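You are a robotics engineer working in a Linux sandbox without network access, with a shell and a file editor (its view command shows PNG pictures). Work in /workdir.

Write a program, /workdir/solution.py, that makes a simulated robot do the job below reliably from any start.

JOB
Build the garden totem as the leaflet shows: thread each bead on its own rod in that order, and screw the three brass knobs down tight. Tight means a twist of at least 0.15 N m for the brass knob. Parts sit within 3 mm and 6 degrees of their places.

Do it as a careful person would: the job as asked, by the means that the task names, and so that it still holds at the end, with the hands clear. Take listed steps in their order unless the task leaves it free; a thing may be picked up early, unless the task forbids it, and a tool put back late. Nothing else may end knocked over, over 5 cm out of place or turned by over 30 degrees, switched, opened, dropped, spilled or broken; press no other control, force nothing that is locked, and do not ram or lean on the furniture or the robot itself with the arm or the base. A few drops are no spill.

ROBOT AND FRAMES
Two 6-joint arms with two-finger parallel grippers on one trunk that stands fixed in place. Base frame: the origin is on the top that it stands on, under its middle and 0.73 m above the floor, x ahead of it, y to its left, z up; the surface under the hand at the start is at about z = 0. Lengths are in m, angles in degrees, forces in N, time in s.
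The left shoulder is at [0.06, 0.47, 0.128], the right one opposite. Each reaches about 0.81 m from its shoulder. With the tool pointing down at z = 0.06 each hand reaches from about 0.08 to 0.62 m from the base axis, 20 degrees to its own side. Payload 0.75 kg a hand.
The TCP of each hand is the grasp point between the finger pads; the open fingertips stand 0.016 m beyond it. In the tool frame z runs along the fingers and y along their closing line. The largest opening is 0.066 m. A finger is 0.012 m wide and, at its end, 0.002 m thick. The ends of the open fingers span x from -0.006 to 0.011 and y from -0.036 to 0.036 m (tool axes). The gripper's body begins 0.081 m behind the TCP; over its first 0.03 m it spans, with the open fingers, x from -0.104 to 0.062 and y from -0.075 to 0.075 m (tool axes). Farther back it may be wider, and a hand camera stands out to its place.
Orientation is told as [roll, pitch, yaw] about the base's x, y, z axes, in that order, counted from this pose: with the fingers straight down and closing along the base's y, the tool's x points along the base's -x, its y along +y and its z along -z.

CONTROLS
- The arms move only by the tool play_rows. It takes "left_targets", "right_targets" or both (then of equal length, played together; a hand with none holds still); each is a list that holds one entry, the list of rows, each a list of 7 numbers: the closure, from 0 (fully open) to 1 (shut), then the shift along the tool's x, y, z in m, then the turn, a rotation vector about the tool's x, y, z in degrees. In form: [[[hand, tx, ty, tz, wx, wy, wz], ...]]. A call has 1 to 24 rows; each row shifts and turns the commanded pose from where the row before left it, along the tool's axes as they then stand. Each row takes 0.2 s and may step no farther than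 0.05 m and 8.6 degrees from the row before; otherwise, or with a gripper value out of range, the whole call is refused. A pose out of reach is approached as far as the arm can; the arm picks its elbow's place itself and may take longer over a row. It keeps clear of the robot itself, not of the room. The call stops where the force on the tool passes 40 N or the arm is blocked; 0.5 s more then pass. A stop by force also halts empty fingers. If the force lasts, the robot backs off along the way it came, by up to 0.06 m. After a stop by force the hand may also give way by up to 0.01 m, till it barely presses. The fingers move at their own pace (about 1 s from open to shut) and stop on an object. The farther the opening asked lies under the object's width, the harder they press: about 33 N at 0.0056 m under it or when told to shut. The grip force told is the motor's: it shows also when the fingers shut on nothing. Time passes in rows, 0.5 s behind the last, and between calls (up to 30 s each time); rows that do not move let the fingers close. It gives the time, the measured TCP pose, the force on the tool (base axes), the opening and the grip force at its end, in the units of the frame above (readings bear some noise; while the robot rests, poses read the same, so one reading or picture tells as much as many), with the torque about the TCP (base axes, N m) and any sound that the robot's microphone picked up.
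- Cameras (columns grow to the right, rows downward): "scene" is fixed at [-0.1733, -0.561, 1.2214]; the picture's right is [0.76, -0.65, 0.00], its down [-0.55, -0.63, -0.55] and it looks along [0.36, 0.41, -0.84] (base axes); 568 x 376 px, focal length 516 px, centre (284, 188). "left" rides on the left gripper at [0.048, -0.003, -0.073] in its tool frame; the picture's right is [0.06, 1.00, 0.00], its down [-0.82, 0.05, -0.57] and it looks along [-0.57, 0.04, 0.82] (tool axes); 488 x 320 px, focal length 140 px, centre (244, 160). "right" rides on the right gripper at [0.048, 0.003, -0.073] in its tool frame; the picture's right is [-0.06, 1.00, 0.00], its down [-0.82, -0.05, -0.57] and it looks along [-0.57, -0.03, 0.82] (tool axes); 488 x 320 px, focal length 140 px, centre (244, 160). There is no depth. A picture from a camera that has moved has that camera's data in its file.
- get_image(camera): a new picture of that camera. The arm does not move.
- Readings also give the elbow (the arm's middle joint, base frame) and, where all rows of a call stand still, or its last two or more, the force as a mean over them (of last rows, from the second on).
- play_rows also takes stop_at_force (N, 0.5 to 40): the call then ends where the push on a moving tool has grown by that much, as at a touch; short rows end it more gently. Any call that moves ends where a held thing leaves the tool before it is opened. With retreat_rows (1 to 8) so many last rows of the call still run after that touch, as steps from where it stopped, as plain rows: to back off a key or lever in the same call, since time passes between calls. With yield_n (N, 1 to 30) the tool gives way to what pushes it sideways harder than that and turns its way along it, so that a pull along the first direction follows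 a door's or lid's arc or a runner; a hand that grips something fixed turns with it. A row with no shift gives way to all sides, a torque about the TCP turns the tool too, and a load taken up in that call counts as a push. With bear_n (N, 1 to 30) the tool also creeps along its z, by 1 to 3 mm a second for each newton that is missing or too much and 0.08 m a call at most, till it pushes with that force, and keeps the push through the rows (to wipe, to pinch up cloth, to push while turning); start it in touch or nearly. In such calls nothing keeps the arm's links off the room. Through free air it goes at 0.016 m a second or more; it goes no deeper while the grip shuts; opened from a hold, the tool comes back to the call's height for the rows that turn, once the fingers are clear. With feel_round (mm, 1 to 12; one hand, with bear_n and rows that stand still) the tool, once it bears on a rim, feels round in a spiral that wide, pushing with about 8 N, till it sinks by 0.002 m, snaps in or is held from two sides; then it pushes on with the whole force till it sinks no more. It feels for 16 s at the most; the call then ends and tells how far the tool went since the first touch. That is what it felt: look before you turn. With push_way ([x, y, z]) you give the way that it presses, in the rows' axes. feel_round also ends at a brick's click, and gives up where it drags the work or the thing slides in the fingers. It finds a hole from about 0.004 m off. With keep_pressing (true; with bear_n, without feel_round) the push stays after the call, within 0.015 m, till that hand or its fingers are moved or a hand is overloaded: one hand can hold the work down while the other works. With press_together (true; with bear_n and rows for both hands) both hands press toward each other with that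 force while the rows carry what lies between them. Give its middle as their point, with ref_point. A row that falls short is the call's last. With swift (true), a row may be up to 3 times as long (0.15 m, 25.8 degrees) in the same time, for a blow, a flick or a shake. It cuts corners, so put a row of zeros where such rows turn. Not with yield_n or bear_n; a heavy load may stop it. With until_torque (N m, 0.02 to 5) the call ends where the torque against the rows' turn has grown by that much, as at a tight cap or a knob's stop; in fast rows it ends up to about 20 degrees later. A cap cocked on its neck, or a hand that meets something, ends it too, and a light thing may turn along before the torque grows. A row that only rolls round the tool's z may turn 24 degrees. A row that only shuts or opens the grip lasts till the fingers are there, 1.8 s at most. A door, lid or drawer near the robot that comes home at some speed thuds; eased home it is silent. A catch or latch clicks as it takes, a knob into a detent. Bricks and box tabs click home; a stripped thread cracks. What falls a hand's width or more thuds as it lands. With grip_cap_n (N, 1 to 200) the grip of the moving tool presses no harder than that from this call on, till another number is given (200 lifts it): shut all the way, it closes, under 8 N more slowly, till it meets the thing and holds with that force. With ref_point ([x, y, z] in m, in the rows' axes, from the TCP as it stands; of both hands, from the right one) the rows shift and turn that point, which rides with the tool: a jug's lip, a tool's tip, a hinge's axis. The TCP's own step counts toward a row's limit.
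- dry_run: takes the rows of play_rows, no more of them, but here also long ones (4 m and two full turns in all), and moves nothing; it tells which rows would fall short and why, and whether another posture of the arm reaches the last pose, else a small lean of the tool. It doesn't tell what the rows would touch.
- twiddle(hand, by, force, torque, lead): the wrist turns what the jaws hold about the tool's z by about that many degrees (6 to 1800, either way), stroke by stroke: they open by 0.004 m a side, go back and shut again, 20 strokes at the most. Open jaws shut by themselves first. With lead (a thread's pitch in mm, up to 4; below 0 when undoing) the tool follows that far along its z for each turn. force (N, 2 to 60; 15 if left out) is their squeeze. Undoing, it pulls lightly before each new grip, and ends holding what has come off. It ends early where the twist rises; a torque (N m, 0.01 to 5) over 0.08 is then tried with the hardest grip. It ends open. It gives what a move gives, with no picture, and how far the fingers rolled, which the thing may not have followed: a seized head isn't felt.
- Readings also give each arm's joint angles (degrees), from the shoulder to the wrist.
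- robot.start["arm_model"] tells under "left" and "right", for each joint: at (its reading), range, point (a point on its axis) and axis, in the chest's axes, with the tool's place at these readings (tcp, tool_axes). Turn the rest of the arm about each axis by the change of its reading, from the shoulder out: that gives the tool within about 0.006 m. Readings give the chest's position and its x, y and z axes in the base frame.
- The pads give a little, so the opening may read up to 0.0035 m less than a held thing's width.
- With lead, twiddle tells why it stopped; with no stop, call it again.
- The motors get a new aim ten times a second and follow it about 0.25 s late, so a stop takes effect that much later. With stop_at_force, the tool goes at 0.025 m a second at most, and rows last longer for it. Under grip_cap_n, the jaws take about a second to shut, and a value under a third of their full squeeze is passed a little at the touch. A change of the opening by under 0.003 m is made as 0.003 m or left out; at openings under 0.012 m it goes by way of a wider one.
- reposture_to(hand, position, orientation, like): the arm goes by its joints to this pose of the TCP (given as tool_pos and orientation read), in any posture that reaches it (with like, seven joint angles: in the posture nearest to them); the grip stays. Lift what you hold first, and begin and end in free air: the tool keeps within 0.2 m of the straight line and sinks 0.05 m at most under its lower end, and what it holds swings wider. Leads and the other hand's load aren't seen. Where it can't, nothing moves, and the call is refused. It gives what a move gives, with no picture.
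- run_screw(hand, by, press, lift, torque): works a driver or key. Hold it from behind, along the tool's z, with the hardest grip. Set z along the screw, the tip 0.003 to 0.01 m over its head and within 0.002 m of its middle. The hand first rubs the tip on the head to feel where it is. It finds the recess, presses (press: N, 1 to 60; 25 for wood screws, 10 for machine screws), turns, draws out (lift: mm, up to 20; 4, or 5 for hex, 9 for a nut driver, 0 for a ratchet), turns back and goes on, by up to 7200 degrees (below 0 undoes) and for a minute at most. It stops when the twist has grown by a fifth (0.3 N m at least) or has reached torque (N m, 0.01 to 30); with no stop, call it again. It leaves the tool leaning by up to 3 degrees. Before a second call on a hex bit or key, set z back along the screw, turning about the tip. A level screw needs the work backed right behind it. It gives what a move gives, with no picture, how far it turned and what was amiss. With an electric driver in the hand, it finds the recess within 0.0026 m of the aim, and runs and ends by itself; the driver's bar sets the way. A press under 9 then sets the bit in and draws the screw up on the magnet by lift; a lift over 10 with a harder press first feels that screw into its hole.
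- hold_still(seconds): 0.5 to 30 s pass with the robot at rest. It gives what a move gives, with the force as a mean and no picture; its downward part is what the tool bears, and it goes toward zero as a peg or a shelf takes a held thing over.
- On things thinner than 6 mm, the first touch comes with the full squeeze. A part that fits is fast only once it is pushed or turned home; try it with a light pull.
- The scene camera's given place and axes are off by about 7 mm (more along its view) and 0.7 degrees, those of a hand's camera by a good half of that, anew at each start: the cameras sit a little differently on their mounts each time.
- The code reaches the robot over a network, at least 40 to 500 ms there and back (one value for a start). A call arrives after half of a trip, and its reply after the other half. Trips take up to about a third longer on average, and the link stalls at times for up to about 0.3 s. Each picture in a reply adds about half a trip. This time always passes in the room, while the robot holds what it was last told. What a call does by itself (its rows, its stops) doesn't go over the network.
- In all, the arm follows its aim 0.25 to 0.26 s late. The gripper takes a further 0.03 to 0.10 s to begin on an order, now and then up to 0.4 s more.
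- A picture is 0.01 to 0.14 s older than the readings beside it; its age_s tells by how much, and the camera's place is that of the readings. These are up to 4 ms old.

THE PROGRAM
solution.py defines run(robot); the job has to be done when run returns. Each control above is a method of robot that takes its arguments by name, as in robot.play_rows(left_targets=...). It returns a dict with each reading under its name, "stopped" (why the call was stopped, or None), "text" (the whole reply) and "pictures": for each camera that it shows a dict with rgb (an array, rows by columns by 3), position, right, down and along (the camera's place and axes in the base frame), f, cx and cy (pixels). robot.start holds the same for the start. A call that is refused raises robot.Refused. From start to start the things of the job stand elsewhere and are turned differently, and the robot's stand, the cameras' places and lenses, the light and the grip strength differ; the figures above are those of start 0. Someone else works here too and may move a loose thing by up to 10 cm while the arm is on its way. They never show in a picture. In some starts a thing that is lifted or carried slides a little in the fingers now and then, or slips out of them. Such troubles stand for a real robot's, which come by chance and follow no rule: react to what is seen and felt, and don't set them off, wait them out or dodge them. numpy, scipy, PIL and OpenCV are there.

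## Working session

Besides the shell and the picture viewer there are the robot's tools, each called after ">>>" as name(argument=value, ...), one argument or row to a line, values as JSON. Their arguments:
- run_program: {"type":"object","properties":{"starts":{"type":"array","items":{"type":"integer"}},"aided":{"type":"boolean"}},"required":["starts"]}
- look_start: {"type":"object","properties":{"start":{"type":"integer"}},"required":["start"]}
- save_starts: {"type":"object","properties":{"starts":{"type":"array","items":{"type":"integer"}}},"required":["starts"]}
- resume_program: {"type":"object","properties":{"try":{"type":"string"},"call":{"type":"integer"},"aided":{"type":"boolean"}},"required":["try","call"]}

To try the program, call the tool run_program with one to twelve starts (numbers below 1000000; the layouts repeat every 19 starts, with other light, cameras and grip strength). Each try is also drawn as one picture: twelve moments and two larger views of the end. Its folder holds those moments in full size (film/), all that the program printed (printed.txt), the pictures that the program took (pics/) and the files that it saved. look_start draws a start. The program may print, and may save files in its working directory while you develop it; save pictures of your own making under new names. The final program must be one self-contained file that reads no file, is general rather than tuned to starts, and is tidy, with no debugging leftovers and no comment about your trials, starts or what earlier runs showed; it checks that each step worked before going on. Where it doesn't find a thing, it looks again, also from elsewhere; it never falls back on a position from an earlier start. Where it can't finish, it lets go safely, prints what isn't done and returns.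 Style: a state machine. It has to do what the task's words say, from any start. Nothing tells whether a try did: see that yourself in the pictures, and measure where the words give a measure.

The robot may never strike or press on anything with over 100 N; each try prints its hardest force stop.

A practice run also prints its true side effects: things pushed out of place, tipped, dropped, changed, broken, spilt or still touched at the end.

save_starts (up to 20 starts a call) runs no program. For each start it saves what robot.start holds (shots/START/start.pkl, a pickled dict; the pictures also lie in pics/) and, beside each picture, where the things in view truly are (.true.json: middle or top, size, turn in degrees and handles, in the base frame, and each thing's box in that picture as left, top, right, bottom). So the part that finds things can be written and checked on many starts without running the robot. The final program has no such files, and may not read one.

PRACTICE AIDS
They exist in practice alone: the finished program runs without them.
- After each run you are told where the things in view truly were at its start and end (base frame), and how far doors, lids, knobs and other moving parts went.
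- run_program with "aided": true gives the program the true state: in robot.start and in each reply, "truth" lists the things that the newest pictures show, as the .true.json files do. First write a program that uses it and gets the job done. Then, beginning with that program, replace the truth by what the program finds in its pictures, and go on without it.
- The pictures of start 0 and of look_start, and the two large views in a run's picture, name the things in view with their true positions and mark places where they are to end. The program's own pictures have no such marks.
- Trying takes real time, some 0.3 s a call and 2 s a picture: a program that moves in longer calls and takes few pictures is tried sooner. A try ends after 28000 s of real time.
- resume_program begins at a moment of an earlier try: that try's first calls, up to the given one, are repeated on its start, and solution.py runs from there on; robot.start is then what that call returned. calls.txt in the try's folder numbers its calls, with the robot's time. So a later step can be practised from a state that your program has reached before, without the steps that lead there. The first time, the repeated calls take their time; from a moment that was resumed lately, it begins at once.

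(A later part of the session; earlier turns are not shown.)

```bash
cd /workdir; cat src/p2_vision.py
```

```text
# ---------------------------------------------------------------------------------------------
# Pictures, and fitting known solids to the edges in them
# ---------------------------------------------------------------------------------------------

def ramp(value, low, high):
    return np.clip((value - low) / (high - low), 0, 1)


# How well a colour suits a material, from its log redness, yellowness and lightness against wood.
MATERIALS = {
    "green": lambda r, y, light: ramp(-r, 0.12, 0.3) * ramp(0.6 * y - r, 0.1, 0.3),
    "blue": lambda r, y, light: ramp(-y, 0.28, 0.5),
    "brown": lambda r, y, light: ramp(r - 0.5 * y, 0.05, 0.15) * ramp(r, 0, 0.1),
    "yellow": lambda r, y, light: ramp(y, 0.15, 0.4),
    "brass": lambda r, y, light: ramp(y, 0.12, 0.35),
    "white": lambda r, y, light: (ramp(-r - y, 0.08, 0.2) * ramp(light, -0.7, -0.3)
                                  * ramp(-np.hypot(r, y), -0.42, -0.3)),
    "wood": lambda r, y, light: ramp(r + y, -0.17, -0.07) * ramp(-np.hypot(r, y), -0.22, -0.12),
    "slate": lambda r, y, light: (ramp(-r - y, 0.1, 0.25) * ramp(-light, -0.1, 0.15)
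                                  * ramp(-np.hypot(r, y), -0.5, -0.38)),
    "dark": lambda r, y, light: ramp(-light, 0.2, 1.1),
    "shade": lambda r, y, light: -2 * light,
}

# Two edges of a finger that meet its tip, as the hand camera sees them; y counts from the pad.
FINGER_EDGES = np.array([[0.0150, 0.0139, -0.015], [0.0084, 0.0007, 0.016],
                         [-0.0016, 0.0006, 0.016], [-0.0141, 0.0035, -0.025]])
FINGER_ROOT = np.array([[0.019, 0.025, -0.036], [0.019, 0.09, -0.04], [0.02, 0.09, -0.07],
                        [-0.028, 0.005, -0.07]])


class Unknown:
    """Six numbers that a fit may change; each is held to zero by its spread."""

    def __init__(self, spread):
        self.loosen(spread)

    def loosen(self, spread):
        self.spread, self.value = np.array(spread, float), np.zeros(6)

    def shift(self, step):
        self.value = self.value + step


class Calibration:
    """How one arm's joints and its camera differ from what the readings say."""

    def __init__(self, side, picture, position, axes):
        self.side = side
        self.camera_position = (picture["position"] - position) @ axes
        self.camera_axes = axes.T @ picture_axes(picture)
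        self.joints = Unknown(np.array([0.9, 0.6, 0.7, 2.3, 1.5, 2.3]) * DEG)
        self.mount = Unknown([0.004] * 3 + [0.4 * DEG] * 3)
        self.wood = np.log([150.0, 129.0, 104.0])


def picture_axes(picture):
    return np.stack([picture["right"], picture["down"], picture["along"]], 1)


class View:
    """A hand camera's picture, placed by the arm's calibration."""

    def __init__(self, calibration, picture, gap, load=None):
        self.calibration, self.gap, self.load = calibration, gap, load
        self.rgb = picture["rgb"].astype(np.float32)
        self.size = np.array(self.rgb.shape[1::-1])
        self.focal, self.centre = picture["f"], np.array([picture["cx"], picture["cy"]]) - 0.5
        axes = picture_axes(picture) @ calibration.camera_axes.T
        position = picture["position"] - axes @ calibration.camera_position
        self.reading = inverse(calibration.side, position, axes)
        self.play = Unknown([0.03 * DEG] * 6)
        self.place()

    def place(self):
        calibration, mount = self.calibration, self.calibration.mount.value
        self.joints = self.reading + calibration.joints.value + self.play.value
        self.tool_position, self.tool_axes = forward(calibration.side, self.joints)
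        self.position = self.tool_position + self.tool_axes @ (calibration.camera_position
                                                               + mount[:3])
        self.axes = self.tool_axes @ rotation(mount[3:]) @ calibration.camera_axes
        self.bare = self.cover()

    def project(self, points):
        local = (points - self.position) @ self.axes
        depth = local[..., 2]
        return self.centre + self.focal * local[..., :2] / np.maximum(depth, 1e-3)[..., None], depth

    def rays(self, pixels):
        flat = (pixels - self.centre) / self.focal
        return flat @ self.axes[:, :2].T + self.axes[:, 2]

    def on_level(self, pixels, height):
        rays = self.rays(pixels)
        return self.position + rays * (height - self.position[2]) / np.minimum(rays[..., 2:], -0.05)

    def sample(self, pixels):
        return cv2.remap(self.rgb, pixels.astype(np.float32), None, cv2.INTER_LINEAR,
                         borderMode=cv2.BORDER_REPLICATE)

    def tint(self, colours):
        red, green, blue = np.moveaxis(np.log(colours + 4) - self.calibration.wood, -1, 0)
        return red - green, green - blue, (red + green + blue) / 3

    def from_tool(self, points):
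        return self.tool_position + points @ self.tool_axes.T

    def finger(self, points, sign):
        return self.from_tool((points + [0, self.gap / 2, 0]) * [1, sign, 1])

    def cover(self, bodies=(), fingers=True):
        """For each pixel, the height of the highest solid in it: what is lower is hidden there."""
        solids = [(contour.level, contour.points) for body in bodies
                  for contour in body.contours(self) if contour.solid]
        if fingers:
            solids += [(np.inf, self.finger(np.r_[FINGER_EDGES, FINGER_ROOT], sign))
                       for sign in (1, -1)]
        if fingers and self.load:
            solids.append((np.inf, self.from_tool(self.load.world(self.load.shape.points))))
        cover = np.full(self.rgb.shape[:2], -1, np.float32)
        for level, points in sorted(solids, key=lambda solid: solid[0]):
            pixels, depth = self.project(points)
            if np.sum(depth > 0.01) >= 3:
                hull = cv2.convexHull(pixels[depth > 0.01].round().astype(np.int32))
                cv2.fillConvexPoly(cover, hull, float(level))
                cv2.polylines(cover, [hull], True, float(level), 7 if level == np.inf else 3)
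        cover[:2] = cover[-16:] = cover[:, :2] = cover[:, -2:] = np.inf
        return cover

    def behind(self, bodies):
        """A copy of this view in which these bodies hide what is lower than they are."""
        view = copy(self)
        view.bare = self.cover(bodies)
        return view

    def sees(self, points, cover, level):
        pixels, depth = self.project(points)
        cells = np.clip(pixels.round(), 0, self.size - 1).astype(int)
        return (depth > 0.02) & (cover[cells[..., 1], cells[..., 0]] <= level + 0.004)


@dataclass
class Contour:
    """An edge to look for: the outline of some points, with the materials on its two sides."""
    points: np.ndarray
    level: float
    inside: str = None
    outside: str = None
    trust: float = 0.0        # what an edge counts for that has other colours beside it
    solid: bool = False
    closed: bool = True


class Body(Unknown):
    """A rigid thing; a fit shifts and turns it along the axes of its frame."""
    held, frame = False, np.eye(3)

    def __init__(self, position, axes=np.eye(3), spread=np.zeros(6)):
        super().__init__(spread)
        self.position, self.axes = np.array(position, float), axes

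    def shift(self, step):
        super().shift(step)
        self.position = self.position + self.frame @ step[:3]
        self.axes = rotation(self.frame @ step[3:]) @ self.axes

    def world(self, points):
        return self.position + points @ self.axes.T

    def local(self, points):
        return (points - self.position) @ self.axes


class Part(Body):
    """A bead or a knob."""

    def __init__(self, kind, position, axis=UP, spread=np.zeros(6)):
        super().__init__(position, swing(UP, axis), spread)
        self.kind, self.colour, self.shape = kind, kind.split()[0], shape_of(kind)

    @property
    def axis(self):
        return self.axes[:, 2]

    @property
    def mouth(self):
        """The middle of its lower face, where the rod enters."""
        return self.position - self.shape.half * self.axis

    @property
    def tilt(self):
        tilt = angle_between(self.axis, UP)
        return min(tilt, np.pi - tilt) if self.shape.symmetric else tilt

    def contours(self, view):
        level, shape = 1.0 if self.held else self.position[2], self.shape
        trust = 0.35 if self.colour == "white" or "barrel" in self.kind or self.held else 0.0
        found = [Contour(self.world(shape.points), level, self.colour, None, trust, solid=True)]
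        eye = self.local(view.position)
        end = [1, np.sign(eye[2]) if shape.symmetric else 1]
        radius, height = shape.face * end
        facing = np.sign(height) * unit(eye - height * UP)[2]
        if shape.symmetric and facing > (0.15 if self.held else 0.35):
            face = self.world(circle(radius, height))
            found.append(Contour(face, level, None, self.colour, trust))
        elif facing > 0.1 and np.hypot(*eye[:2]) > 2 * radius:
            near_half = circle(radius, height)[9:24] @ turn(2, np.arctan2(-eye[1], -eye[0])).T
            found.append(Contour(self.world(near_half), level, trust=0.5, closed=False))
        if facing > (0.5 if shape.symmetric else 0.2):
            found.append(Contour(self.world(circle(*shape.hole * end)), level,
                                 "dark" if shape.symmetric else "shade"))
        return found


def box_points(size):
    """Points along the edges of a box's top and bottom, counted from the middle of its top."""
    run = np.linspace(-0.5, 0.5, 12)
    ring = [(u, v) for w in run for u, v in ((w, 0.5), (w, -0.5), (0.5, w), (-0.5, w))]
    return np.array([(u, v, drop) for u, v in ring for drop in (0, -1)]) * size


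class Slab(Body):
    """A flat box of the size SIZE, placed by the middle of its top."""
    SIZE = None

    def inside(self, points):
        """How far inside its edge these points lie, seen from above."""
        x, y, _ = np.moveaxis(abs(self.local(points)), -1, 0)
        return np.minimum(self.SIZE[0] / 2 - x, self.SIZE[1] / 2 - y)

    def distance(self, points):
        return np.maximum(-self.inside(points), points[..., 2] - self.position[2])

    def ground(self, points):
        return np.where(self.inside(points) > 0, self.position[2], 0.0)


class Board(Slab):
    SIZE, POINTS = BOARD_SIZE, box_points(BOARD_SIZE)

    def contours(self, view):
        return [Contour(self.world(self.POINTS), 0.0, "wood")]


class Leaflet(Body):
    """The sheet on its stand: x runs up it from the middle of its foot, z points off its face."""
    PANEL = box_points([0.072, 0.174, 0]) + [0.042, -0.106, 0]
    SHEET = box_points(SHEET_SIZE) + [SHEET_SIZE[0] / 2, 0, 0]

    def contours(self, view):
        return [Contour(self.world(self.PANEL), 0.0, "dark"),
                Contour(self.world(self.SHEET), 0.0, trust=0.3)]


class Base(Slab):
    """The totem's base with its rods; stacks holds the kinds that each rod bears."""
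    SIZE, POINTS = BASE_SIZE, box_points(BASE_SIZE)

    def __init__(self, position, axes, stacks):
        super().__init__(position, axes, [0.05, 0.05, 0.001, 0.4 * DEG, 0.4 * DEG, 0.1])
        self.stacks = [list(stack) for stack in stacks]

    def on_rod(self, rod, height):
        return self.world(np.array([0, ROD_PLACES[rod], height]))

    def tip(self, rod):
        return self.on_rod(rod, stack_height(LEAFLET[rod]) + THREAD)

    def top(self, rod):
        return self.on_rod(rod, stack_height(self.stacks[rod]))

    def threaded(self, rod):
        """The parts on a rod, each where it sits when it is home."""
        stack = self.stacks[rod]
        return [Part(kind, self.on_rod(rod, stack_height(stack[:k]) + shape_of(kind).half))
                for k, kind in enumerate(stack)]

    @property
    def parts(self):
        return [part for rod in RODS for part in self.threaded(rod)]

    def levelled(self):
        """A copy that stands level on the board."""
        return Base(np.r_[self.position[:2], BOARD_SIZE[2] + BASE_SIZE[2]],
                    self.level.T @ self.axes, self.stacks)

    @property
    def level(self):
        """The small rotation that takes the vertical to the rods' direction."""
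        return swing(UP, self.axes[:, 2])

    def far_feet(self, rod):
        feet = np.array([[0.035, -0.1, 0], [-0.035, -0.1, 0]])
        return self.world(feet * np.sign(ROD_PLACES[rod]))

    def dragged(self, rod, pull):
        """The base as it stands after an end rod was carried along; it follows like a trailer."""
        moved = self.levelled()
        for step in [pull / 5] * 5:
            hitch = moved.on_rod(rod, 0)
            lever = hitch - moved.far_feet(rod).mean(0)
            moved.axes = turn(2, np.cross(lever, step)[2] / (lever @ lever)) @ moved.axes
            moved.position = moved.position + hitch + step - moved.on_rod(rod, 0)
        return moved

    def contours(self, view):
        top = Contour(self.world(self.POINTS[::2]), self.position[2], "slate", "wood", solid=True)
        rods = [Rod(self, rod) for rod in RODS if KNOB not in self.stacks[rod]]
        return [top] + [contour for body in rods + self.parts for contour in body.contours(view)]


class Rod(Body):
    """The bare end of a rod, placed by its tip."""

    def __init__(self, base, rod, spread=np.zeros(6)):
        super().__init__(base.tip(rod), base.axes, spread)
        self.length = np.linalg.norm(base.tip(rod) - base.top(rod))

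    def contours(self, view):
        ends = np.r_[circle(ROD_RADIUS, 0, 12), circle(ROD_RADIUS, -self.length, 12)]
        return [Contour(self.world(ends), self.position[2], trust=0.5, solid=True)]


class Fingers(Body):
    """The open fingers: they ride with the camera, so they show how it is mounted."""
    held = True

    def contours(self, view):
        return [Contour(view.finger(FINGER_EDGES, sign)[::-sign], 0.0, "dark", closed=False)
                for sign in (1, -1)]


@dataclass
class Edges:
    """What was found along a contour, point by point."""
    points: np.ndarray
    normals: np.ndarray     # in the picture, outwards
    offsets: np.ndarray     # how many pixels farther out the edge lies
    clarity: np.ndarray     # from 0 to 1
    lengths: np.ndarray     # how much of the contour each point stands for


def trace(view, contour, cover, reach):
    """Search across a contour for its edge, by up to reach pixels; None if it is out of sight."""
    pixels, depth = view.project(contour.points)
    order = np.flatnonzero(depth > 0.02)
    if len(order) < 3:
        return None
    if contour.closed:
        hull = cv2.convexHull(pixels[order].astype(np.float32), returnPoints=False)[:, 0]
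        order = order[np.r_[hull, hull[0]]]
    steps = np.diff(pixels[order], axis=0)
    arc = np.r_[0, np.cumsum(np.hypot(*steps.T) + 1e-9)]
    spacing = np.clip(arc[-1] / 40, 1.2, 5)
    marks = np.arange(0.5, arc[-1], spacing)
    edge = np.searchsorted(arc, marks) - 1
    share = ((marks - arc[edge]) / np.diff(arc)[edge])[:, None]
    points = contour.points[order[edge]] * (1 - share) + contour.points[order[edge + 1]] * share
    seen = view.sees(points, cover, contour.level)
    if seen.sum() < 5:
        return None
    points, normals = points[seen], unit(steps[edge[seen], ::-1] * [1, -1])
    pixels, depth = view.project(points)

    offsets = np.arange(-2 * reach - 4, 2 * reach + 5) / 2
    colours = view.sample(pixels[:, None] + offsets[:, None] * normals[:, None])
    inner, outer = colours[:, 2:-6] + colours[:, 3:-5], colours[:, 5:-3] + colours[:, 6:-2]
    contrast = np.linalg.norm(outer - inner, axis=2) / ((outer + inner).mean(2) + 120)
    gate, tint = np.full(contrast.shape, contour.trust), view.tint(colours)
    for material, sign in ((contour.inside, 1), (contour.outside, -1)):
        if material:
            suits = MATERIALS[material](*tint)
            suits = (suits[:, :-2] + suits[:, 1:-1] + suits[:, 2:]) / 3
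            gate = np.clip(sign * (suits[:, :-6] - suits[:, 6:]), gate, 1)
    offsets, rows = offsets[4:-4], np.arange(len(points))
    merit = np.sqrt(contrast) * gate * np.exp(-0.5 * (offsets / reach) ** 2)
    best = np.clip(merit.argmax(1), 1, len(offsets) - 2)
    for _ in range(2):
        best = np.clip(best - 1 + np.argmax([contrast[rows, best + k] for k in (-1, 0, 1)], 0),
                       1, len(offsets) - 2)
    before, peak, after = (contrast[rows, best + k] for k in (-1, 0, 1))
    bend = np.minimum(before - 2 * peak + after, -1e-6)
    found = offsets[best] + np.clip((before - after) / (4 * bend), -0.5, 0.5)
    clarity = gate[rows, best] * ramp(peak, 0.01, 0.08)
    return Edges(points, normals, found, clarity, spacing * depth / view.focal)


def trace_body(view, body, cover, reach):
    traces = [trace(view, contour, cover, reach) for contour in body.contours(view)]
    columns = zip(*(vars(edges).values() for edges in traces if edges))
    return Edges(*map(np.concatenate, columns)) if any(traces) else None


def wrenches(view, edges):
    """How many pixels each point moves along its normal per shift and turn about the origin."""
    local = (edges.points - view.position) @ view.axes
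    depth = local[:, 2:]
    slope = np.c_[edges.normals, -np.sum(edges.normals * local[:, :2] / depth, 1)]
    push = (slope * view.focal / depth) @ view.axes.T
    return np.c_[push, np.cross(edges.points, push)]


def twists(centre, axes):
    """Columns for shifts along these axes and turns about them, through the centre."""
    return np.block([[axes, np.cross(centre, axes.T).T], [np.zeros((3, 3)), axes]])


def adjust(bodies, views, reaches, others=(), calibrate=False):
    """Move the bodies, and with calibrate the cameras, till their contours lie on the edges."""
    held = any(body.held for body in bodies)
    unknowns = [body for body in bodies if body.spread.any()]
    if calibrate:
        calibrations = list(dict.fromkeys(view.calibration for view in views))
        unknowns += [u for c in calibrations for u in (c.joints, c.mount)]
        unknowns += [view.play for view in views]
    slots = {unknown: np.arange(6) + 6 * k for k, unknown in enumerate(unknowns)}
    stiffness = np.concatenate([np.maximum(u.spread, 1e-6) ** -2.0 for u in unknowns])
    covers = [{False: view.cover(others) if others else view.bare,
               True: view.cover(fingers=False) if held else None} for view in views]
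    for reach in reaches:
        terms = []
        for (view, cover), body in product(zip(views, covers), bodies):
            edges = trace_body(view, body, cover[body.held], reach)
            if not edges:
                continue
            motions = {body: twists(body.position, body.frame)} if body in slots else {}
            if calibrate:
                motions[view.calibration.mount] = -twists(view.position, view.tool_axes)
            if calibrate and not body.held:
                joints = -joint_twists(view.calibration.side, view.joints)
                motions[view.calibration.joints] = motions[view.play] = joints
            terms.append((edges, np.concatenate([slots[unknown] for unknown in motions]),
                          wrenches(view, edges) @ np.hstack(list(motions.values()))))
        pull = -stiffness * np.concatenate([unknown.value for unknown in unknowns])
        step = np.zeros(len(pull))
        for scale in (reach, reach / 2, reach / 4):
            matrix, vector = np.diag(stiffness), pull.copy()
            for edges, columns, jacobian in terms:
                miss = (edges.offsets - jacobian @ step[columns]) / max(scale, 0.5)
                weighted = jacobian.T * (2 * edges.clarity / (1 + miss ** 2))
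                matrix[np.ix_(columns, columns)] += weighted @ jacobian
                vector[columns] += weighted @ edges.offsets
            step = np.linalg.solve(matrix, vector)
        for unknown, slot in slots.items():
            unknown.shift(step[slot])
        for view in views if calibrate else ():
            view.place()


def evidence(body, views, others=()):
    """How much of a body's contours lies on clear edges, and how much is in sight, per view."""
    total = np.zeros(2)
    for view in views:
        cover = view.cover(others, fingers=not body.held) if others or body.held else view.bare
        edges = trace_body(view, body, cover, 2)
        if edges:
            on_edge = edges.clarity * np.exp(-(edges.offsets / 1.1) ** 2)
            total += edges.lengths @ on_edge, edges.lengths.sum()
    return total / max(len(views), 1)


def merit(body, views):
    """The length of contour that speaks for a body, less a toll on all that should show."""
    confirmed, in_sight = evidence(body, views)
    return confirmed - 0.2 * in_sight


def agreement(body, views, others=()):
    """The share, from 0 to 1, of a body's visible contours that lies on clear edges."""
    confirmed, in_sight = evidence(body, views, others)
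    return confirmed / max(in_sight, 1e-6)
```

```bash
cd /workdir; cat src/p3_scene.py; cat src/p4_arm.py
```

```text
# ---------------------------------------------------------------------------------------------
# Finding the things on the table
# ---------------------------------------------------------------------------------------------

GLAZES = ("green", "blue", "brown", "yellow", "white")
FLAT = [0.05, 0.05, 0.0007, 0.3 * DEG, 0.3 * DEG, 0.1]     # spreads of a part that sits flat
FREE = [0.05, 0.05, 0.006, 0.4, 0.4, 0.4]                  # and of one that may lie anyhow
SEEN = 0.3                                                 # agreement that shows a thing is there


def grid(xs, ys, height):
    return np.stack([*np.meshgrid(xs, ys, indexing="ij"), np.full((len(xs), len(ys)), height)], -1)


def learn_wood(views):
    """Take each camera's colour for the board, whose middle lies straight ahead of the robot."""
    points = grid(np.arange(0.24, 0.44, 0.01), np.arange(-0.3, 0.31, 0.01), BOARD_SIZE[2])
    for calibration in {view.calibration for view in views}:
        colours = [view.sample(view.project(points)[0])[view.sees(points, view.bare, 0)]
                   for view in views if view.calibration is calibration]
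        logs = np.log(np.concatenate(colours) + 4)
        light = logs.mean(1, keepdims=True)
        calibration.wood = np.median(logs - light, 0) + np.median(light)


def blobs(view):
    """Patches of a part's size in a glaze that stands out, as (glaze, pixel, height)."""
    tint = view.tint(cv2.GaussianBlur(view.rgb, (0, 0), 0.6))
    for glaze in GLAZES[:-1]:
        mask = ((MATERIALS[glaze](*tint) > 0.5) & (view.bare < 0)).astype(np.uint8)
        for outline in cv2.findContours(mask, cv2.RETR_EXTERNAL, cv2.CHAIN_APPROX_SIMPLE)[0]:
            moments = cv2.moments(cv2.convexHull(outline))
            if moments["m00"] >= 6:
                pixel = np.array([moments["m10"], moments["m01"]]) / moments["m00"]
                depth = view.project(view.on_level(pixel, 0.023))[1]
                area = moments["m00"] * (depth / view.focal) ** 2 / np.linalg.norm(view.rays(pixel))
                if 0.012 < 2 * np.sqrt(area / np.pi) < 0.07:
                    yield glaze, pixel, 0.023


def holes(view):
    """Dark pits in a bare clay face, as (the glaze round it or else "barrel", pixel, height)."""
    light = cv2.GaussianBlur(np.log(view.rgb[..., 0] + 20), (0, 0), 0.8)
    pits = (light == cv2.erode(light, np.ones((7, 7)))) & (view.bare < 0)
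    pits &= cv2.blur(light, (9, 9)) - light > 0.08
    for pixel in np.argwhere(pits)[:, ::-1].astype(float):
        rings = view.on_level(pixel, 0.031) + [circle(0.0075, 0), circle(0.015, -0.003)]
        face, body = np.moveaxis(view.tint(view.sample(view.project(rings)[0])), 1, 0)
        depth = np.sort(face[2])[1] - view.tint(view.sample(pixel[None, None]))[2].item()
        if depth > 0.25 and MATERIALS["wood"](*face).mean() > 0.4:
            share, glaze = max((MATERIALS[glaze](*body).mean(), glaze) for glaze in GLAZES)
            yield glaze if share > 0.4 else "barrel", pixel, 0.031


def sightings(view):
    return [(word, pixel, height) for word, pixel, height in (*blobs(view), *holes(view))
            if within_sight(view, view.on_level(pixel, height))]


def within_sight(view, point):
    sight = view.position - point
    return np.linalg.norm(sight) < 0.48 and unit(sight)[2] > 0.45 and -0.1 < point[0] < 0.8


def align_views(views):
    """A first calibration: the joint offsets that bring all sightings of a part together."""
    seen = [(view, word, pixel, height) for view in views for word, pixel, height in sightings(view)
            if view.on_level(pixel, height)[0] < 0.47]
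    alike = np.array([[a[0] is not b[0] and a[1] == b[1] for b in seen] for a in seen])
    calibrations = list(dict.fromkeys(view.calibration for view in views))
    stiffness = np.concatenate([c.joints.spread for c in calibrations]) ** -2.0
    for blur in np.geomspace(0.02, 0.004, 10):
        motions = {view: joint_twists(view.calibration.side, view.joints) for view in views}
        points, jacobian = np.zeros((len(seen), 2)), np.zeros((len(seen), 2, len(stiffness)))
        for k, (view, _, pixel, height) in enumerate(seen):
            point, ray = view.on_level(pixel, height), view.rays(pixel)
            moves = motions[view][:3] + np.cross(motions[view][3:].T, point).T
            slot = 6 * calibrations.index(view.calibration)
            points[k] = point[:2]
            jacobian[k, :, slot:slot + 6] = moves[:2] - np.outer(ray[:2] / ray[2], moves[2])
        bonds = alike * np.exp(-np.sum((points[:, None] - points) ** 2, 2) / (2 * blur ** 2))
        bonds /= np.sqrt(np.outer(bonds.sum(1) + 1, bonds.sum(1) + 1)) * blur ** 2
        springs = np.diag(bonds.sum(1)) - bonds
        pull = -stiffness * np.concatenate([c.joints.value for c in calibrations])
        matrix = np.diag(stiffness)
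        for axis in range(2):
            matrix += jacobian[:, axis].T @ springs @ jacobian[:, axis]
            pull -= jacobian[:, axis].T @ springs @ points[:, axis]
        for calibration, step in zip(calibrations, np.linalg.solve(matrix, pull).reshape(-1, 6)):
            calibration.joints.shift(step)
        for view in views:
            view.place()


def overlay(views, points, material):
    """How well each point of a grid suits a material, mostly by the nearest views of it."""
    total, weights = 0, 1e-3
    for view in views:
        weight = view.sees(points, view.bare, 0) / np.sum((points - view.position) ** 2, -1) ** 2
        suits = MATERIALS[material](*view.tint(view.sample(view.project(points)[0])))
        total, weights = total + weight * suits, weights + weight
    return (total / weights).astype(np.float32)


def find_rectangle(views, material, size, height):
    """The place and axes of the level rectangle that best stands out as this material."""
    cell = 0.005
    points = grid(np.arange(0.05, 0.62, cell), np.arange(-0.55, 0.55, cell), height)
    suits = overlay(views, points, material)
    span = np.arange(-int(size[1] / cell * 0.7), int(size[1] / cell * 0.7) + 1) * cell
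    best = []
    for yaw in np.arange(-90, 90, 4) * DEG:
        outside = (abs(grid(span, span, 0) @ turn(2, yaw)) - size / 2)[..., :2].max(-1)
        inner, rim = outside < 0, (outside >= 0) & (outside < 0.025)
        kernel = (inner / inner.sum() - rim / rim.sum()).astype(np.float32)
        match = cv2.filter2D(suits, -1, kernel, borderType=cv2.BORDER_REPLICATE)
        best.append((match.max(), yaw, match.argmax()))
    _, yaw, cell_index = max(best)
    return points.reshape(-1, 3)[cell_index], turn(2, yaw)


def best_views(views, point, count):
    """Near views that show a point, from directions as different as there are."""
    views = [view for view in views if within_sight(view, point)
             and view.sees(point + circle(0.015, 0, 4), view.bare, 0).all()]
    chosen = []

    def cost(view):
        sight = view.position - point
        repeats = sum(np.exp(-angle_between(sight, c.position - point) / 0.3) for c in chosen)
        return np.linalg.norm(sight) * (1 + repeats)

    while views and len(chosen) < count:
        chosen.append(min(views, key=cost))
        views.remove(chosen[-1])
    return chosen


def seeds(views, base):
    """Places at which several sightings agree, each with a word of the kinds it may be."""
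    seen = {}
    for view in views:
        for word, pixel, height in sightings(view):
            height += BASE_SIZE[2] * (base.inside(view.on_level(pixel, height + BASE_SIZE[2])) > 0)
            seen.setdefault(word, []).append(view.on_level(pixel, height)[:2])
    for word, points in seen.items():
        points = np.array(points)
        while len(points):
            apart = np.linalg.norm(points[:, None] - points, axis=2)
            middle = np.exp(-(apart / 0.008) ** 2).sum(1).argmax()
            group = points[apart[middle] < 0.011]
            place = np.r_[group.mean(0), 0.02]
            if len(group) >= min(2, len(best_views(views, place, 3)) / 2):
                yield word, place
            points = points[apart[middle] > 0.019]


def lying_axes(kind):
    """The ways other than flat in which a kind may come to rest."""
    ways = ([(45, range(0, 360, 60)), (90, range(0, 360, 60)), (135, range(0, 360, 60)), (180, [0])]
            if kind == KNOB else [(35, range(0, 360, 90)), (90, range(0, 180, 45))])
    return [turn(2, azimuth * DEG) @ turn(1, tilt * DEG) @ UP
            for tilt, azimuths in ways for azimuth in azimuths]


class Scene:
    """Where everything is. Loose parts are those that still have to go on a rod."""

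    def __init__(self, views, stacks):
        learn_wood(views)
        adjust([Fingers(np.zeros(3))], views[::2], (20, 10, 5), calibrate=True)
        for view in views:
            view.place()
        align_views(views)
        place, axes = find_rectangle(views, "wood", BOARD_SIZE, BOARD_SIZE[2])
        self.board = Board(place, axes, [0.02, 0.02, 0, 0, 0, 0.05])
        adjust([self.board], views, (6, 3))
        leaflets = [self.try_leaflet(across, views[::2]) for across in (-0.06, -0.02, 0.02, 0.06)]
        self.leaflet = max(leaflets, key=lambda leaflet: agreement(leaflet, views[::2]))
        self.loose, self.mistakes = [], []
        self.find_base(views, stacks)
        self.find_parts(views)
        self.refine(views)

    def try_leaflet(self, across, views):
        """Fit the leaflet, which stands behind the board, from a guess of how far to the left."""
        leaflet = Leaflet(self.board.world(BOARD_SIZE * [0.5, 0, -1] + [0.04, across, 0]),
                          self.board.axes @ turn(1, SHEET_LEAN - np.pi / 2),
                          [0.02, 0.03, 0.001, 0.003, 0.01, 0.06])
        adjust([leaflet], views, (14, 8, 5, 3))
        return leaflet

    def refine(self, views):
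        """Fit all things and both calibrations together."""
        beads = [part for part in self.loose if part.kind != KNOB]
        adjust([self.board, self.base, *beads, Fingers(np.zeros(3))], views, (4, 3, 2),
               self.bodies(), calibrate=True)
        adjust([self.leaflet], views, (3, 2), self.bodies())
        for part in self.loose:
            self.settle(part, best_views(views, part.position, 5))

    def missing(self, view):
        """The kinds that are neither loose nor on a rod, nor in the hand that took this view."""
        known = [part.kind for part in [*self.loose, view.load] if part] + sum(self.base.stacks, [])
        return list((Counter(BEADS + [KNOB] * len(LEAFLET)) - Counter(known)).elements())

    def bodies(self, without=None):
        return [body for body in [self.base, *self.loose] if body is not without]

    def ground(self, point):
        return max(self.board.ground(point), self.base.ground(point))

    def find_base(self, views, stacks):
        """Look for the base, and tell its front by the label."""
        height = BOARD_SIZE[2] + BASE_SIZE[2]
        base = Base(*find_rectangle(views, "slate", BASE_SIZE, height), [[] for _ in RODS])
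        adjust([base], views, (5, 3))
        label = grid(np.linspace(0.027, 0.038, 4), np.linspace(-0.04, 0.04, 12), 0)
        back, front = (overlay(views, base.world(label * sign), "dark").mean() for sign in (1, -1))
        self.base = Base(base.position, base.axes @ turn(2, np.pi * (front > back)), stacks)

    def follow_base(self, views):
        """Fit the base anew near where it stood; False, and no change, if it is not found there."""
        fits, others = [], self.bodies(without=self.base)
        for x, y, yaw in [(0, 0, 0), *product((-0.007, 0.007), (-0.007, 0.007), (-0.07, 0.07))]:
            base = self.base.levelled()
            base.shift(np.array([x, y, 0, 0, 0, yaw]))
            for reaches in ((9, 5), (3, 2)):
                adjust([base], views, reaches, [base, *others])
            fits.append((agreement(base, views, [base, *others]), base))
            if fits[-1][0] > 1.5 * SEEN:
                break
        score, base = max(fits, key=lambda fit: fit[0])
        self.base = base if score > SEEN else self.base
        return score > SEEN

    def follow_rod(self, rod, view):
        """Move the base by the little that brings a rod's end to where a close view shows it."""
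        end = Rod(self.base, rod, [0.001, 0.001, 0.0002, 0, 0, 0])
        adjust([end], [view], (2, 2), [self.base])
        self.base.position = self.base.position + end.position - self.base.tip(rod)
        return agreement(end, [view], [self.base]) > SEEN / 2

    def topmost(self, rod, view, rise=0.0, doubt=0.004):
        """The part that a rod should bear last, about so far above its seat, as a view shows it."""
        seated = self.base.threaded(rod)[-1]
        rest = Base(self.base.position, self.base.axes, self.base.stacks)
        rest.stacks[rod] = rest.stacks[rod][:-1]
        view = view.behind([rest] if seated.kind != KNOB else [])
        part = Part(seated.kind, seated.position + rise * UP, UP, [0.001, 0.001, doubt, 0, 0, 0])
        adjust([part], [view], (8, 4, 2))
        near = np.linalg.norm(part.position - seated.position - rise * UP) < 0.008
        return part if near and agreement(part, [view]) > 0.8 * SEEN else None

    def gap_below(self, knob, rod, view):
        """How high a held knob is over a rod's beads, which may have come up with it or not."""
        mouth, fits = view.from_tool(knob.mouth), []
        gap = mouth - self.base.top(rod)
        for lift in (0 * UP, gap - TRAVEL * UP):
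            beads = [Part(bead.kind, bead.position + lift, UP, [0.002, 0.002, 0.004, 0, 0, 0])
                     for bead in self.base.threaded(rod)[-2:]]
            wide = max(beads, key=lambda bead: bead.shape.radius)
            adjust([wide], [view], (6, 3, 2), beads)
            fits.append((agreement(wide, [view], beads), (gap - lift - wide.value[:3])[2]))
        return max(fits)[1]

    def try_part(self, kind, place, axis, views, close=False):
        """Fit one kind at a place; gives the merit of the fit, and the part."""
        part = Part(kind, place, axis, FREE[:3] + [0, 0, 0])
        part.position[2] = self.ground(place) + part.shape.extent(-axis[2])
        adjust([part], views, (10, 5) if close else ())
        part.loosen(FREE)
        adjust([part], views, (4, 3, 2))
        clearance = part.position[2] - part.shape.extent(-part.axis[2])
        resting = -0.006 < clearance < max(self.ground(place), BOARD_SIZE[2]) + 0.008
        near = np.hypot(*(part.position - place)[:2]) < 0.02
        return merit(part, views) if resting and near else -1.0, part

    def find_parts(self, views, lying=True):
        """Look for the kinds that are missing, and take the best fits as loose parts."""
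        wanted, tried = self.missing(views[-1]), []
        views = [view.behind(self.base.parts) for view in views]

        def overlaps(place, radius):
            return any(np.hypot(*(place - part.position)[:2]) < 0.7 * (radius + part.shape.radius)
                       for part in self.loose)

        places = [(word, place, best_views(views, place, 3))
                  for word, place in seeds(views, self.base)
                  if self.leaflet.local(place)[2] > 0 or abs(self.leaflet.local(place)[1]) > 0.22]
        for upright, enough in ((True, 0.07), (False, -0.005))[:1 + lying]:
            for (word, place, near), kind in product(places, sorted(set(wanted))):
                suits = word in kind.replace("brass", "yellow")
                if suits and near and not overlaps(place, 0.005):
                    tried += [self.try_part(kind, place, axis, near)
                              for axis in ([UP] if upright else lying_axes(kind))]
            tried.sort(key=lambda trial: -trial[0] * (1 - 0.2 * ramp(trial[1].tilt, 0.3, 0.8)))
            for score, part in tried:
                mistaken = any(kind == part.kind and np.linalg.norm(place - part.position) < 0.01
                               for kind, place in self.mistakes) and score < 0.05
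                if (score > enough and part.kind in wanted and not mistaken
                        and not overlaps(part.position, part.shape.radius)):
                    wanted.remove(part.kind)
                    self.loose.append(part)
                    self.settle(part, best_views(views, part.position, 5))

    def settle(self, part, views, reaches=(3, 2)):
        """Set a part flat on what it stands on if it is nearly so, and fit it again."""
        edge = min(abs(slab.inside(part.position)) for slab in (self.board, self.base))
        flat = part.tilt < (25 if edge > part.shape.radius else 8) * DEG
        if flat:
            part.axes = np.eye(3)
            part.position = np.r_[part.position[:2], self.ground(part.position) + part.shape.half]
        part.loosen(FLAT if flat else FREE)
        adjust([part], views, reaches, self.bodies(without=part))

    def follow_part(self, part, views):
        """Fit a loose part anew from where it lay; False, and no change, if it is not there."""
        before = copy(part)
        part.loosen(FLAT if part.tilt < 2 * DEG else [0.05, 0.05, 0.001, 0.05, 0.05, 0.05])
        adjust([part], views, (8, 4, 2), self.bodies(without=part))
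        found = agreement(part, views, self.bodies(without=part)) > 0.7 * SEEN
        if not found:
            part.position, part.axes = before.position, before.axes
        return found

    def recognise(self, part, views):
        """Learn from close views how a part lies; if it is not there, it is loose no more."""
        views = [view.behind(self.base.parts) for view in views]
        score, best = max((self.try_part(part.kind, part.position, axis, views, close=True)
                           for axis in [UP, part.axis, *lying_axes(part.kind)]),
                          key=lambda trial: trial[0])
        if score < 0.01:
            self.loose.remove(part)
            self.mistakes.append((part.kind, part.position))
            return False
        part.position, part.axes = best.position, best.axes
        self.settle(part, views)
        return True

    def in_doubt(self, part, views):
        """Whether views that should show a loose part well fail to."""
        views, others, trial = best_views(views, part.position, 3), self.bodies(part), copy(part)
        if evidence(part, views, others)[1] < 4 * part.shape.radius:
            return False
        trial.loosen([0.004, 0.004, 0.001, 0, 0, 0])
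        adjust([trial], views, (4, 2), others)
        return agreement(trial, views, others) < SEEN / 2

    def review(self, views, thorough=False):
        """Look for the parts that are missing or not where they were; True if any was found."""
        doubted = [part for part in self.loose if self.in_doubt(part, views)]
        self.loose = [part for part in self.loose if part not in doubted]
        count = len(self.loose)
        if self.missing(views[-1]):
            self.find_parts(views, lying=thorough)
        found = len(self.loose) > count
        for part in doubted:
            self.loose += [part] if part.kind in self.missing(views[-1]) else []
        return found


# ---------------------------------------------------------------------------------------------
# Moving an arm
# ---------------------------------------------------------------------------------------------

WIDEST = 0.066                                # the gripper's largest opening
GENTLE, HARDEST = 15, 200                     # grip forces in N
ROWS_PER_CALL = 24
ROLL = np.eye(6)[5]


class Interrupted(Exception):
    """A move ended early, or there was no clear way for it."""


def strides(side, path):
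    """How far the hand shifts and turns in each step of a path of joint angles."""
    positions, axes = forward(side, path)
    back = np.swapaxes(axes[:-1], 1, 2)
    return (back @ np.diff(positions, axis=0)[..., None])[..., 0], rotation_vector(back @ axes[1:])


def step_count(side, start, goal, shift, angle):
    shifts, turns = strides(side, np.linspace(start, goal, 6))
    return np.maximum(np.linalg.norm(shifts, axis=1) / shift,
                      np.linalg.norm(turns, axis=1) / angle).sum()


def eased(steps):
    """Shares of a way that begins and ends softly and would take so many steps at full speed."""
    return (1 - np.cos(np.linspace(0, np.pi, int(steps * np.pi / 2) + 3)[1:, None])) / 2


class Lag:
    """How far each soft joint trails its aim, by its load and its way; it is learnt on the go."""

    def __init__(self):
        self.terms = DEG * np.array([[0, 0.14, 0, 0], [-0.2, 0.5, -0.96, 0.6], [0, 0.3, -0.4, 0.15],
                                     [0, 0.15, 0, 0], [0, 0.22, -0.25, 0], [0, 0.18, 0, 0]])
        self.doubt = np.tile(np.eye(4) * 0.5, (6, 1, 1))

    @staticmethod
    def causes(joints, way):
        upper, forearm, hand = np.sin(np.cumsum(joints[[1, 2, 4]]) + [ELBOW_OFFSET, 0, 0])
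        load = np.array([0, upper + 0.6 * forearm + 0.15 * hand, forearm + 0.3 * hand, 0, hand, 0])
        return np.stack([np.ones(6), way, load, way * abs(load)], 1)

    def predict(self, joints, way):
        return np.sum(self.terms * self.causes(joints, way), 1)

    def learn(self, joints, way, lag):
        misses = lag - self.predict(joints, way)
        for joint in np.flatnonzero((way != 0) & (abs(misses) < 0.9 * DEG)):
            causes = self.causes(joints, way)[joint]
            link = self.doubt[joint] @ causes
            gain = link / (causes @ link + 1)
            self.terms[joint] += gain * misses[joint]
            self.doubt[joint] += 0.002 * np.eye(4) - np.outer(gain, link)


class Arm:
    """An arm with its gripper and camera. It takes and gives true poses, not those it reads."""

    def __init__(self, robot, side):
        self.robot, self.side, self.lag, self.closure = robot, side, Lag(), 0.0
        self.picture = self.note(robot.start)["pictures"][side]
        self.calibration = Calibration(side, self.picture, *forward(side, self.reading))
        self.aim, self.aim_known = self.reading, False
        self.load = None                      # the part that it holds, placed in the tool's axes

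    def note(self, reply):
        angles = Rotation.from_euler("xyz", reply[f"{self.side}_orientation"], degrees=True)
        axes = angles.as_matrix() @ TOOL_DOWN
        self.reading = inverse(self.side, np.array(reply[f"{self.side}_tool_pos"]), axes)
        self.gap = reply[f"{self.side}_finger_gap"]
        self.twist = -axes[:, 2] @ reply[f"{self.side}_torque"]
        return reply

    @property
    def joints(self):
        return self.reading + self.calibration.joints.value

    @property
    def pose(self):
        return forward(self.side, self.joints)

    def point(self, offset):
        position, axes = self.pose
        return position + axes @ offset

    def last_view(self):
        return View(self.calibration, self.picture, self.gap, self.load)

    def look(self):
        self.picture = self.robot.get_image(camera=self.side)["pictures"][self.side]
        view = self.last_view()
        self.reading = view.reading
        return view

    def play(self, aims, **options):
        """Send joint aims as rows; returns why the robot stopped early, or None."""
        for first in range(0, len(aims), ROWS_PER_CALL):
            batch = aims[first:first + ROWS_PER_CALL]
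            shifts, turns = strides(self.side, np.array([self.aim, *batch]))
            rows = np.c_[np.full(len(batch), self.closure), shifts, turns / DEG].round(8).tolist()
            reply = self.note(self.robot.play_rows(**{f"{self.side}_targets": [rows]}, **options))
            self.aim = batch[-1]
            if reply["stopped"] or "out of reach" in reply["text"]:
                self.aim, self.aim_known = self.reading, False
                return reply["stopped"] or "a pose was out of reach"
        return None

    def follow(self, path, free=True):
        """Go along a path of joint angles, aiming ahead by the lag; free means without touch."""
        if free and not self.aim_known:
            self.renew_aim()
        path = np.array([self.joints, *path]) - self.calibration.joints.value
        ways = np.sign(np.diff(path, axis=0)) * (np.ptp(path, axis=0) > 0.08 * DEG)
        aims = [self.aim]
        for joints, way in zip(path, [ways[0], *ways]):
            aim = np.where(ways.any(0), joints + self.lag.predict(joints, way), self.aim)
            count = int(step_count(self.side, aims[-1], aim, 0.048, 8.3 * DEG)) + 1
            aims += list(np.linspace(aims[-1], aim, count + 1)[1:])
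        stopped = self.play(aims[1:] + aims[-1:])
        short = np.linalg.norm(strides(self.side, [path[-1], self.reading])[0])
        if stopped or (free and short > 0.025):
            raise Interrupted(stopped or "the hand did not arrive")
        if free and self.aim_known:
            moved = (path[-1] - path[-8:][0]) * ways[-1] > 0.3 * DEG
            self.lag.learn(self.reading, ways[-1] * moved, self.aim - self.reading)

    def travel(self, corners):
        """Go through free air by way of these joint angles."""
        corners = [self.joints, *corners]
        self.follow(np.concatenate([
            start + (goal - start) * eased(step_count(self.side, start, goal, 0.04, 7.5 * DEG))
            for start, goal in zip(corners, corners[1:])]))

    def renew_aim(self):
        """Rows count from the aim before them, which a stop leaves unknown: set it outright."""
        self.aim = self.reading + self.lag.predict(self.reading, np.zeros(6))
        position, axes = forward(self.side, self.aim)
        angles = Rotation.from_matrix(axes @ TOOL_DOWN).as_euler("xyz", degrees=True)
        mirror = np.where([1, 0, 0, 1, 0, 1], -SIDES[self.side], 1)
        try:
            reply = self.note(self.robot.reposture_to(
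                hand=self.side, position=position.tolist(), orientation=angles.tolist(),
                like=np.insert(self.aim * mirror / DEG, 2, 0).tolist()))
        except self.robot.Refused:
            reply = {"stopped": True}
        self.aim_known = not reply["stopped"]
        self.aim = self.aim if self.aim_known else self.reading

    def move(self, offset, point, axes=None, step=0.012, free=True):
        """Bring a point of the hand to a point in the room, along a straight line."""
        start, start_axes = self.point(offset), self.pose[1]
        turning = rotation_vector(start_axes.T @ (start_axes if axes is None else axes))
        shares = eased(max(np.linalg.norm(point - start) / step, np.linalg.norm(turning) / 0.08))
        poses = start_axes @ Rotation.from_rotvec(shares * turning).as_matrix()
        positions = start + shares * (point - start) - poses @ offset
        self.follow(inverse(self.side, positions, poses, LEAST_BEND), free)

    def shift(self, way, **options):
        self.move(np.zeros(3), self.pose[0] + way, **options)

    def centre(self, offset, point, tolerance):
        """Bring a point of the hand level with a point in the room, by small turns of the wrist."""
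        for _ in range(4):
            miss = (point - self.point(offset))[:2]
            if np.linalg.norm(miss) < tolerance:
                return
            wrist = joint_twists(self.side, self.joints)[:, 3:5]
            moves = wrist[:3] + np.cross(wrist[3:].T, self.point(offset)).T
            turns = np.clip(np.linalg.solve(moves[:2], miss), -2 * DEG, 2 * DEG)
            self.follow([self.joints + np.r_[0, 0, 0, turns, 0]])

    def roll(self, angle, step=23 * DEG, **options):
        """Turn about the fingers' axis alone; returns why it stopped early, or None."""
        angles = np.linspace(0, angle, int(abs(angle) / step) + 2)[1:, None]
        return self.play(self.aim + angles * ROLL, **options)

    def feel_down(self):
        """Press the held part down lightly, and move it round till its hole sinks on to a rod."""
        self.grip(HARDEST)
        self.play([self.aim] * 4, bear_n=5, feel_round=4, push_way=(-UP @ self.pose[1]).tolist())
        self.aim, self.aim_known = self.reading, False

    def grip(self, force):
        self.closure = 1.0
        self.play([self.aim] * 2, grip_cap_n=force)

    def open(self, gap):
        self.closure, self.load = max(0.0, 1 - gap / WIDEST), None
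        self.play([self.aim])
```

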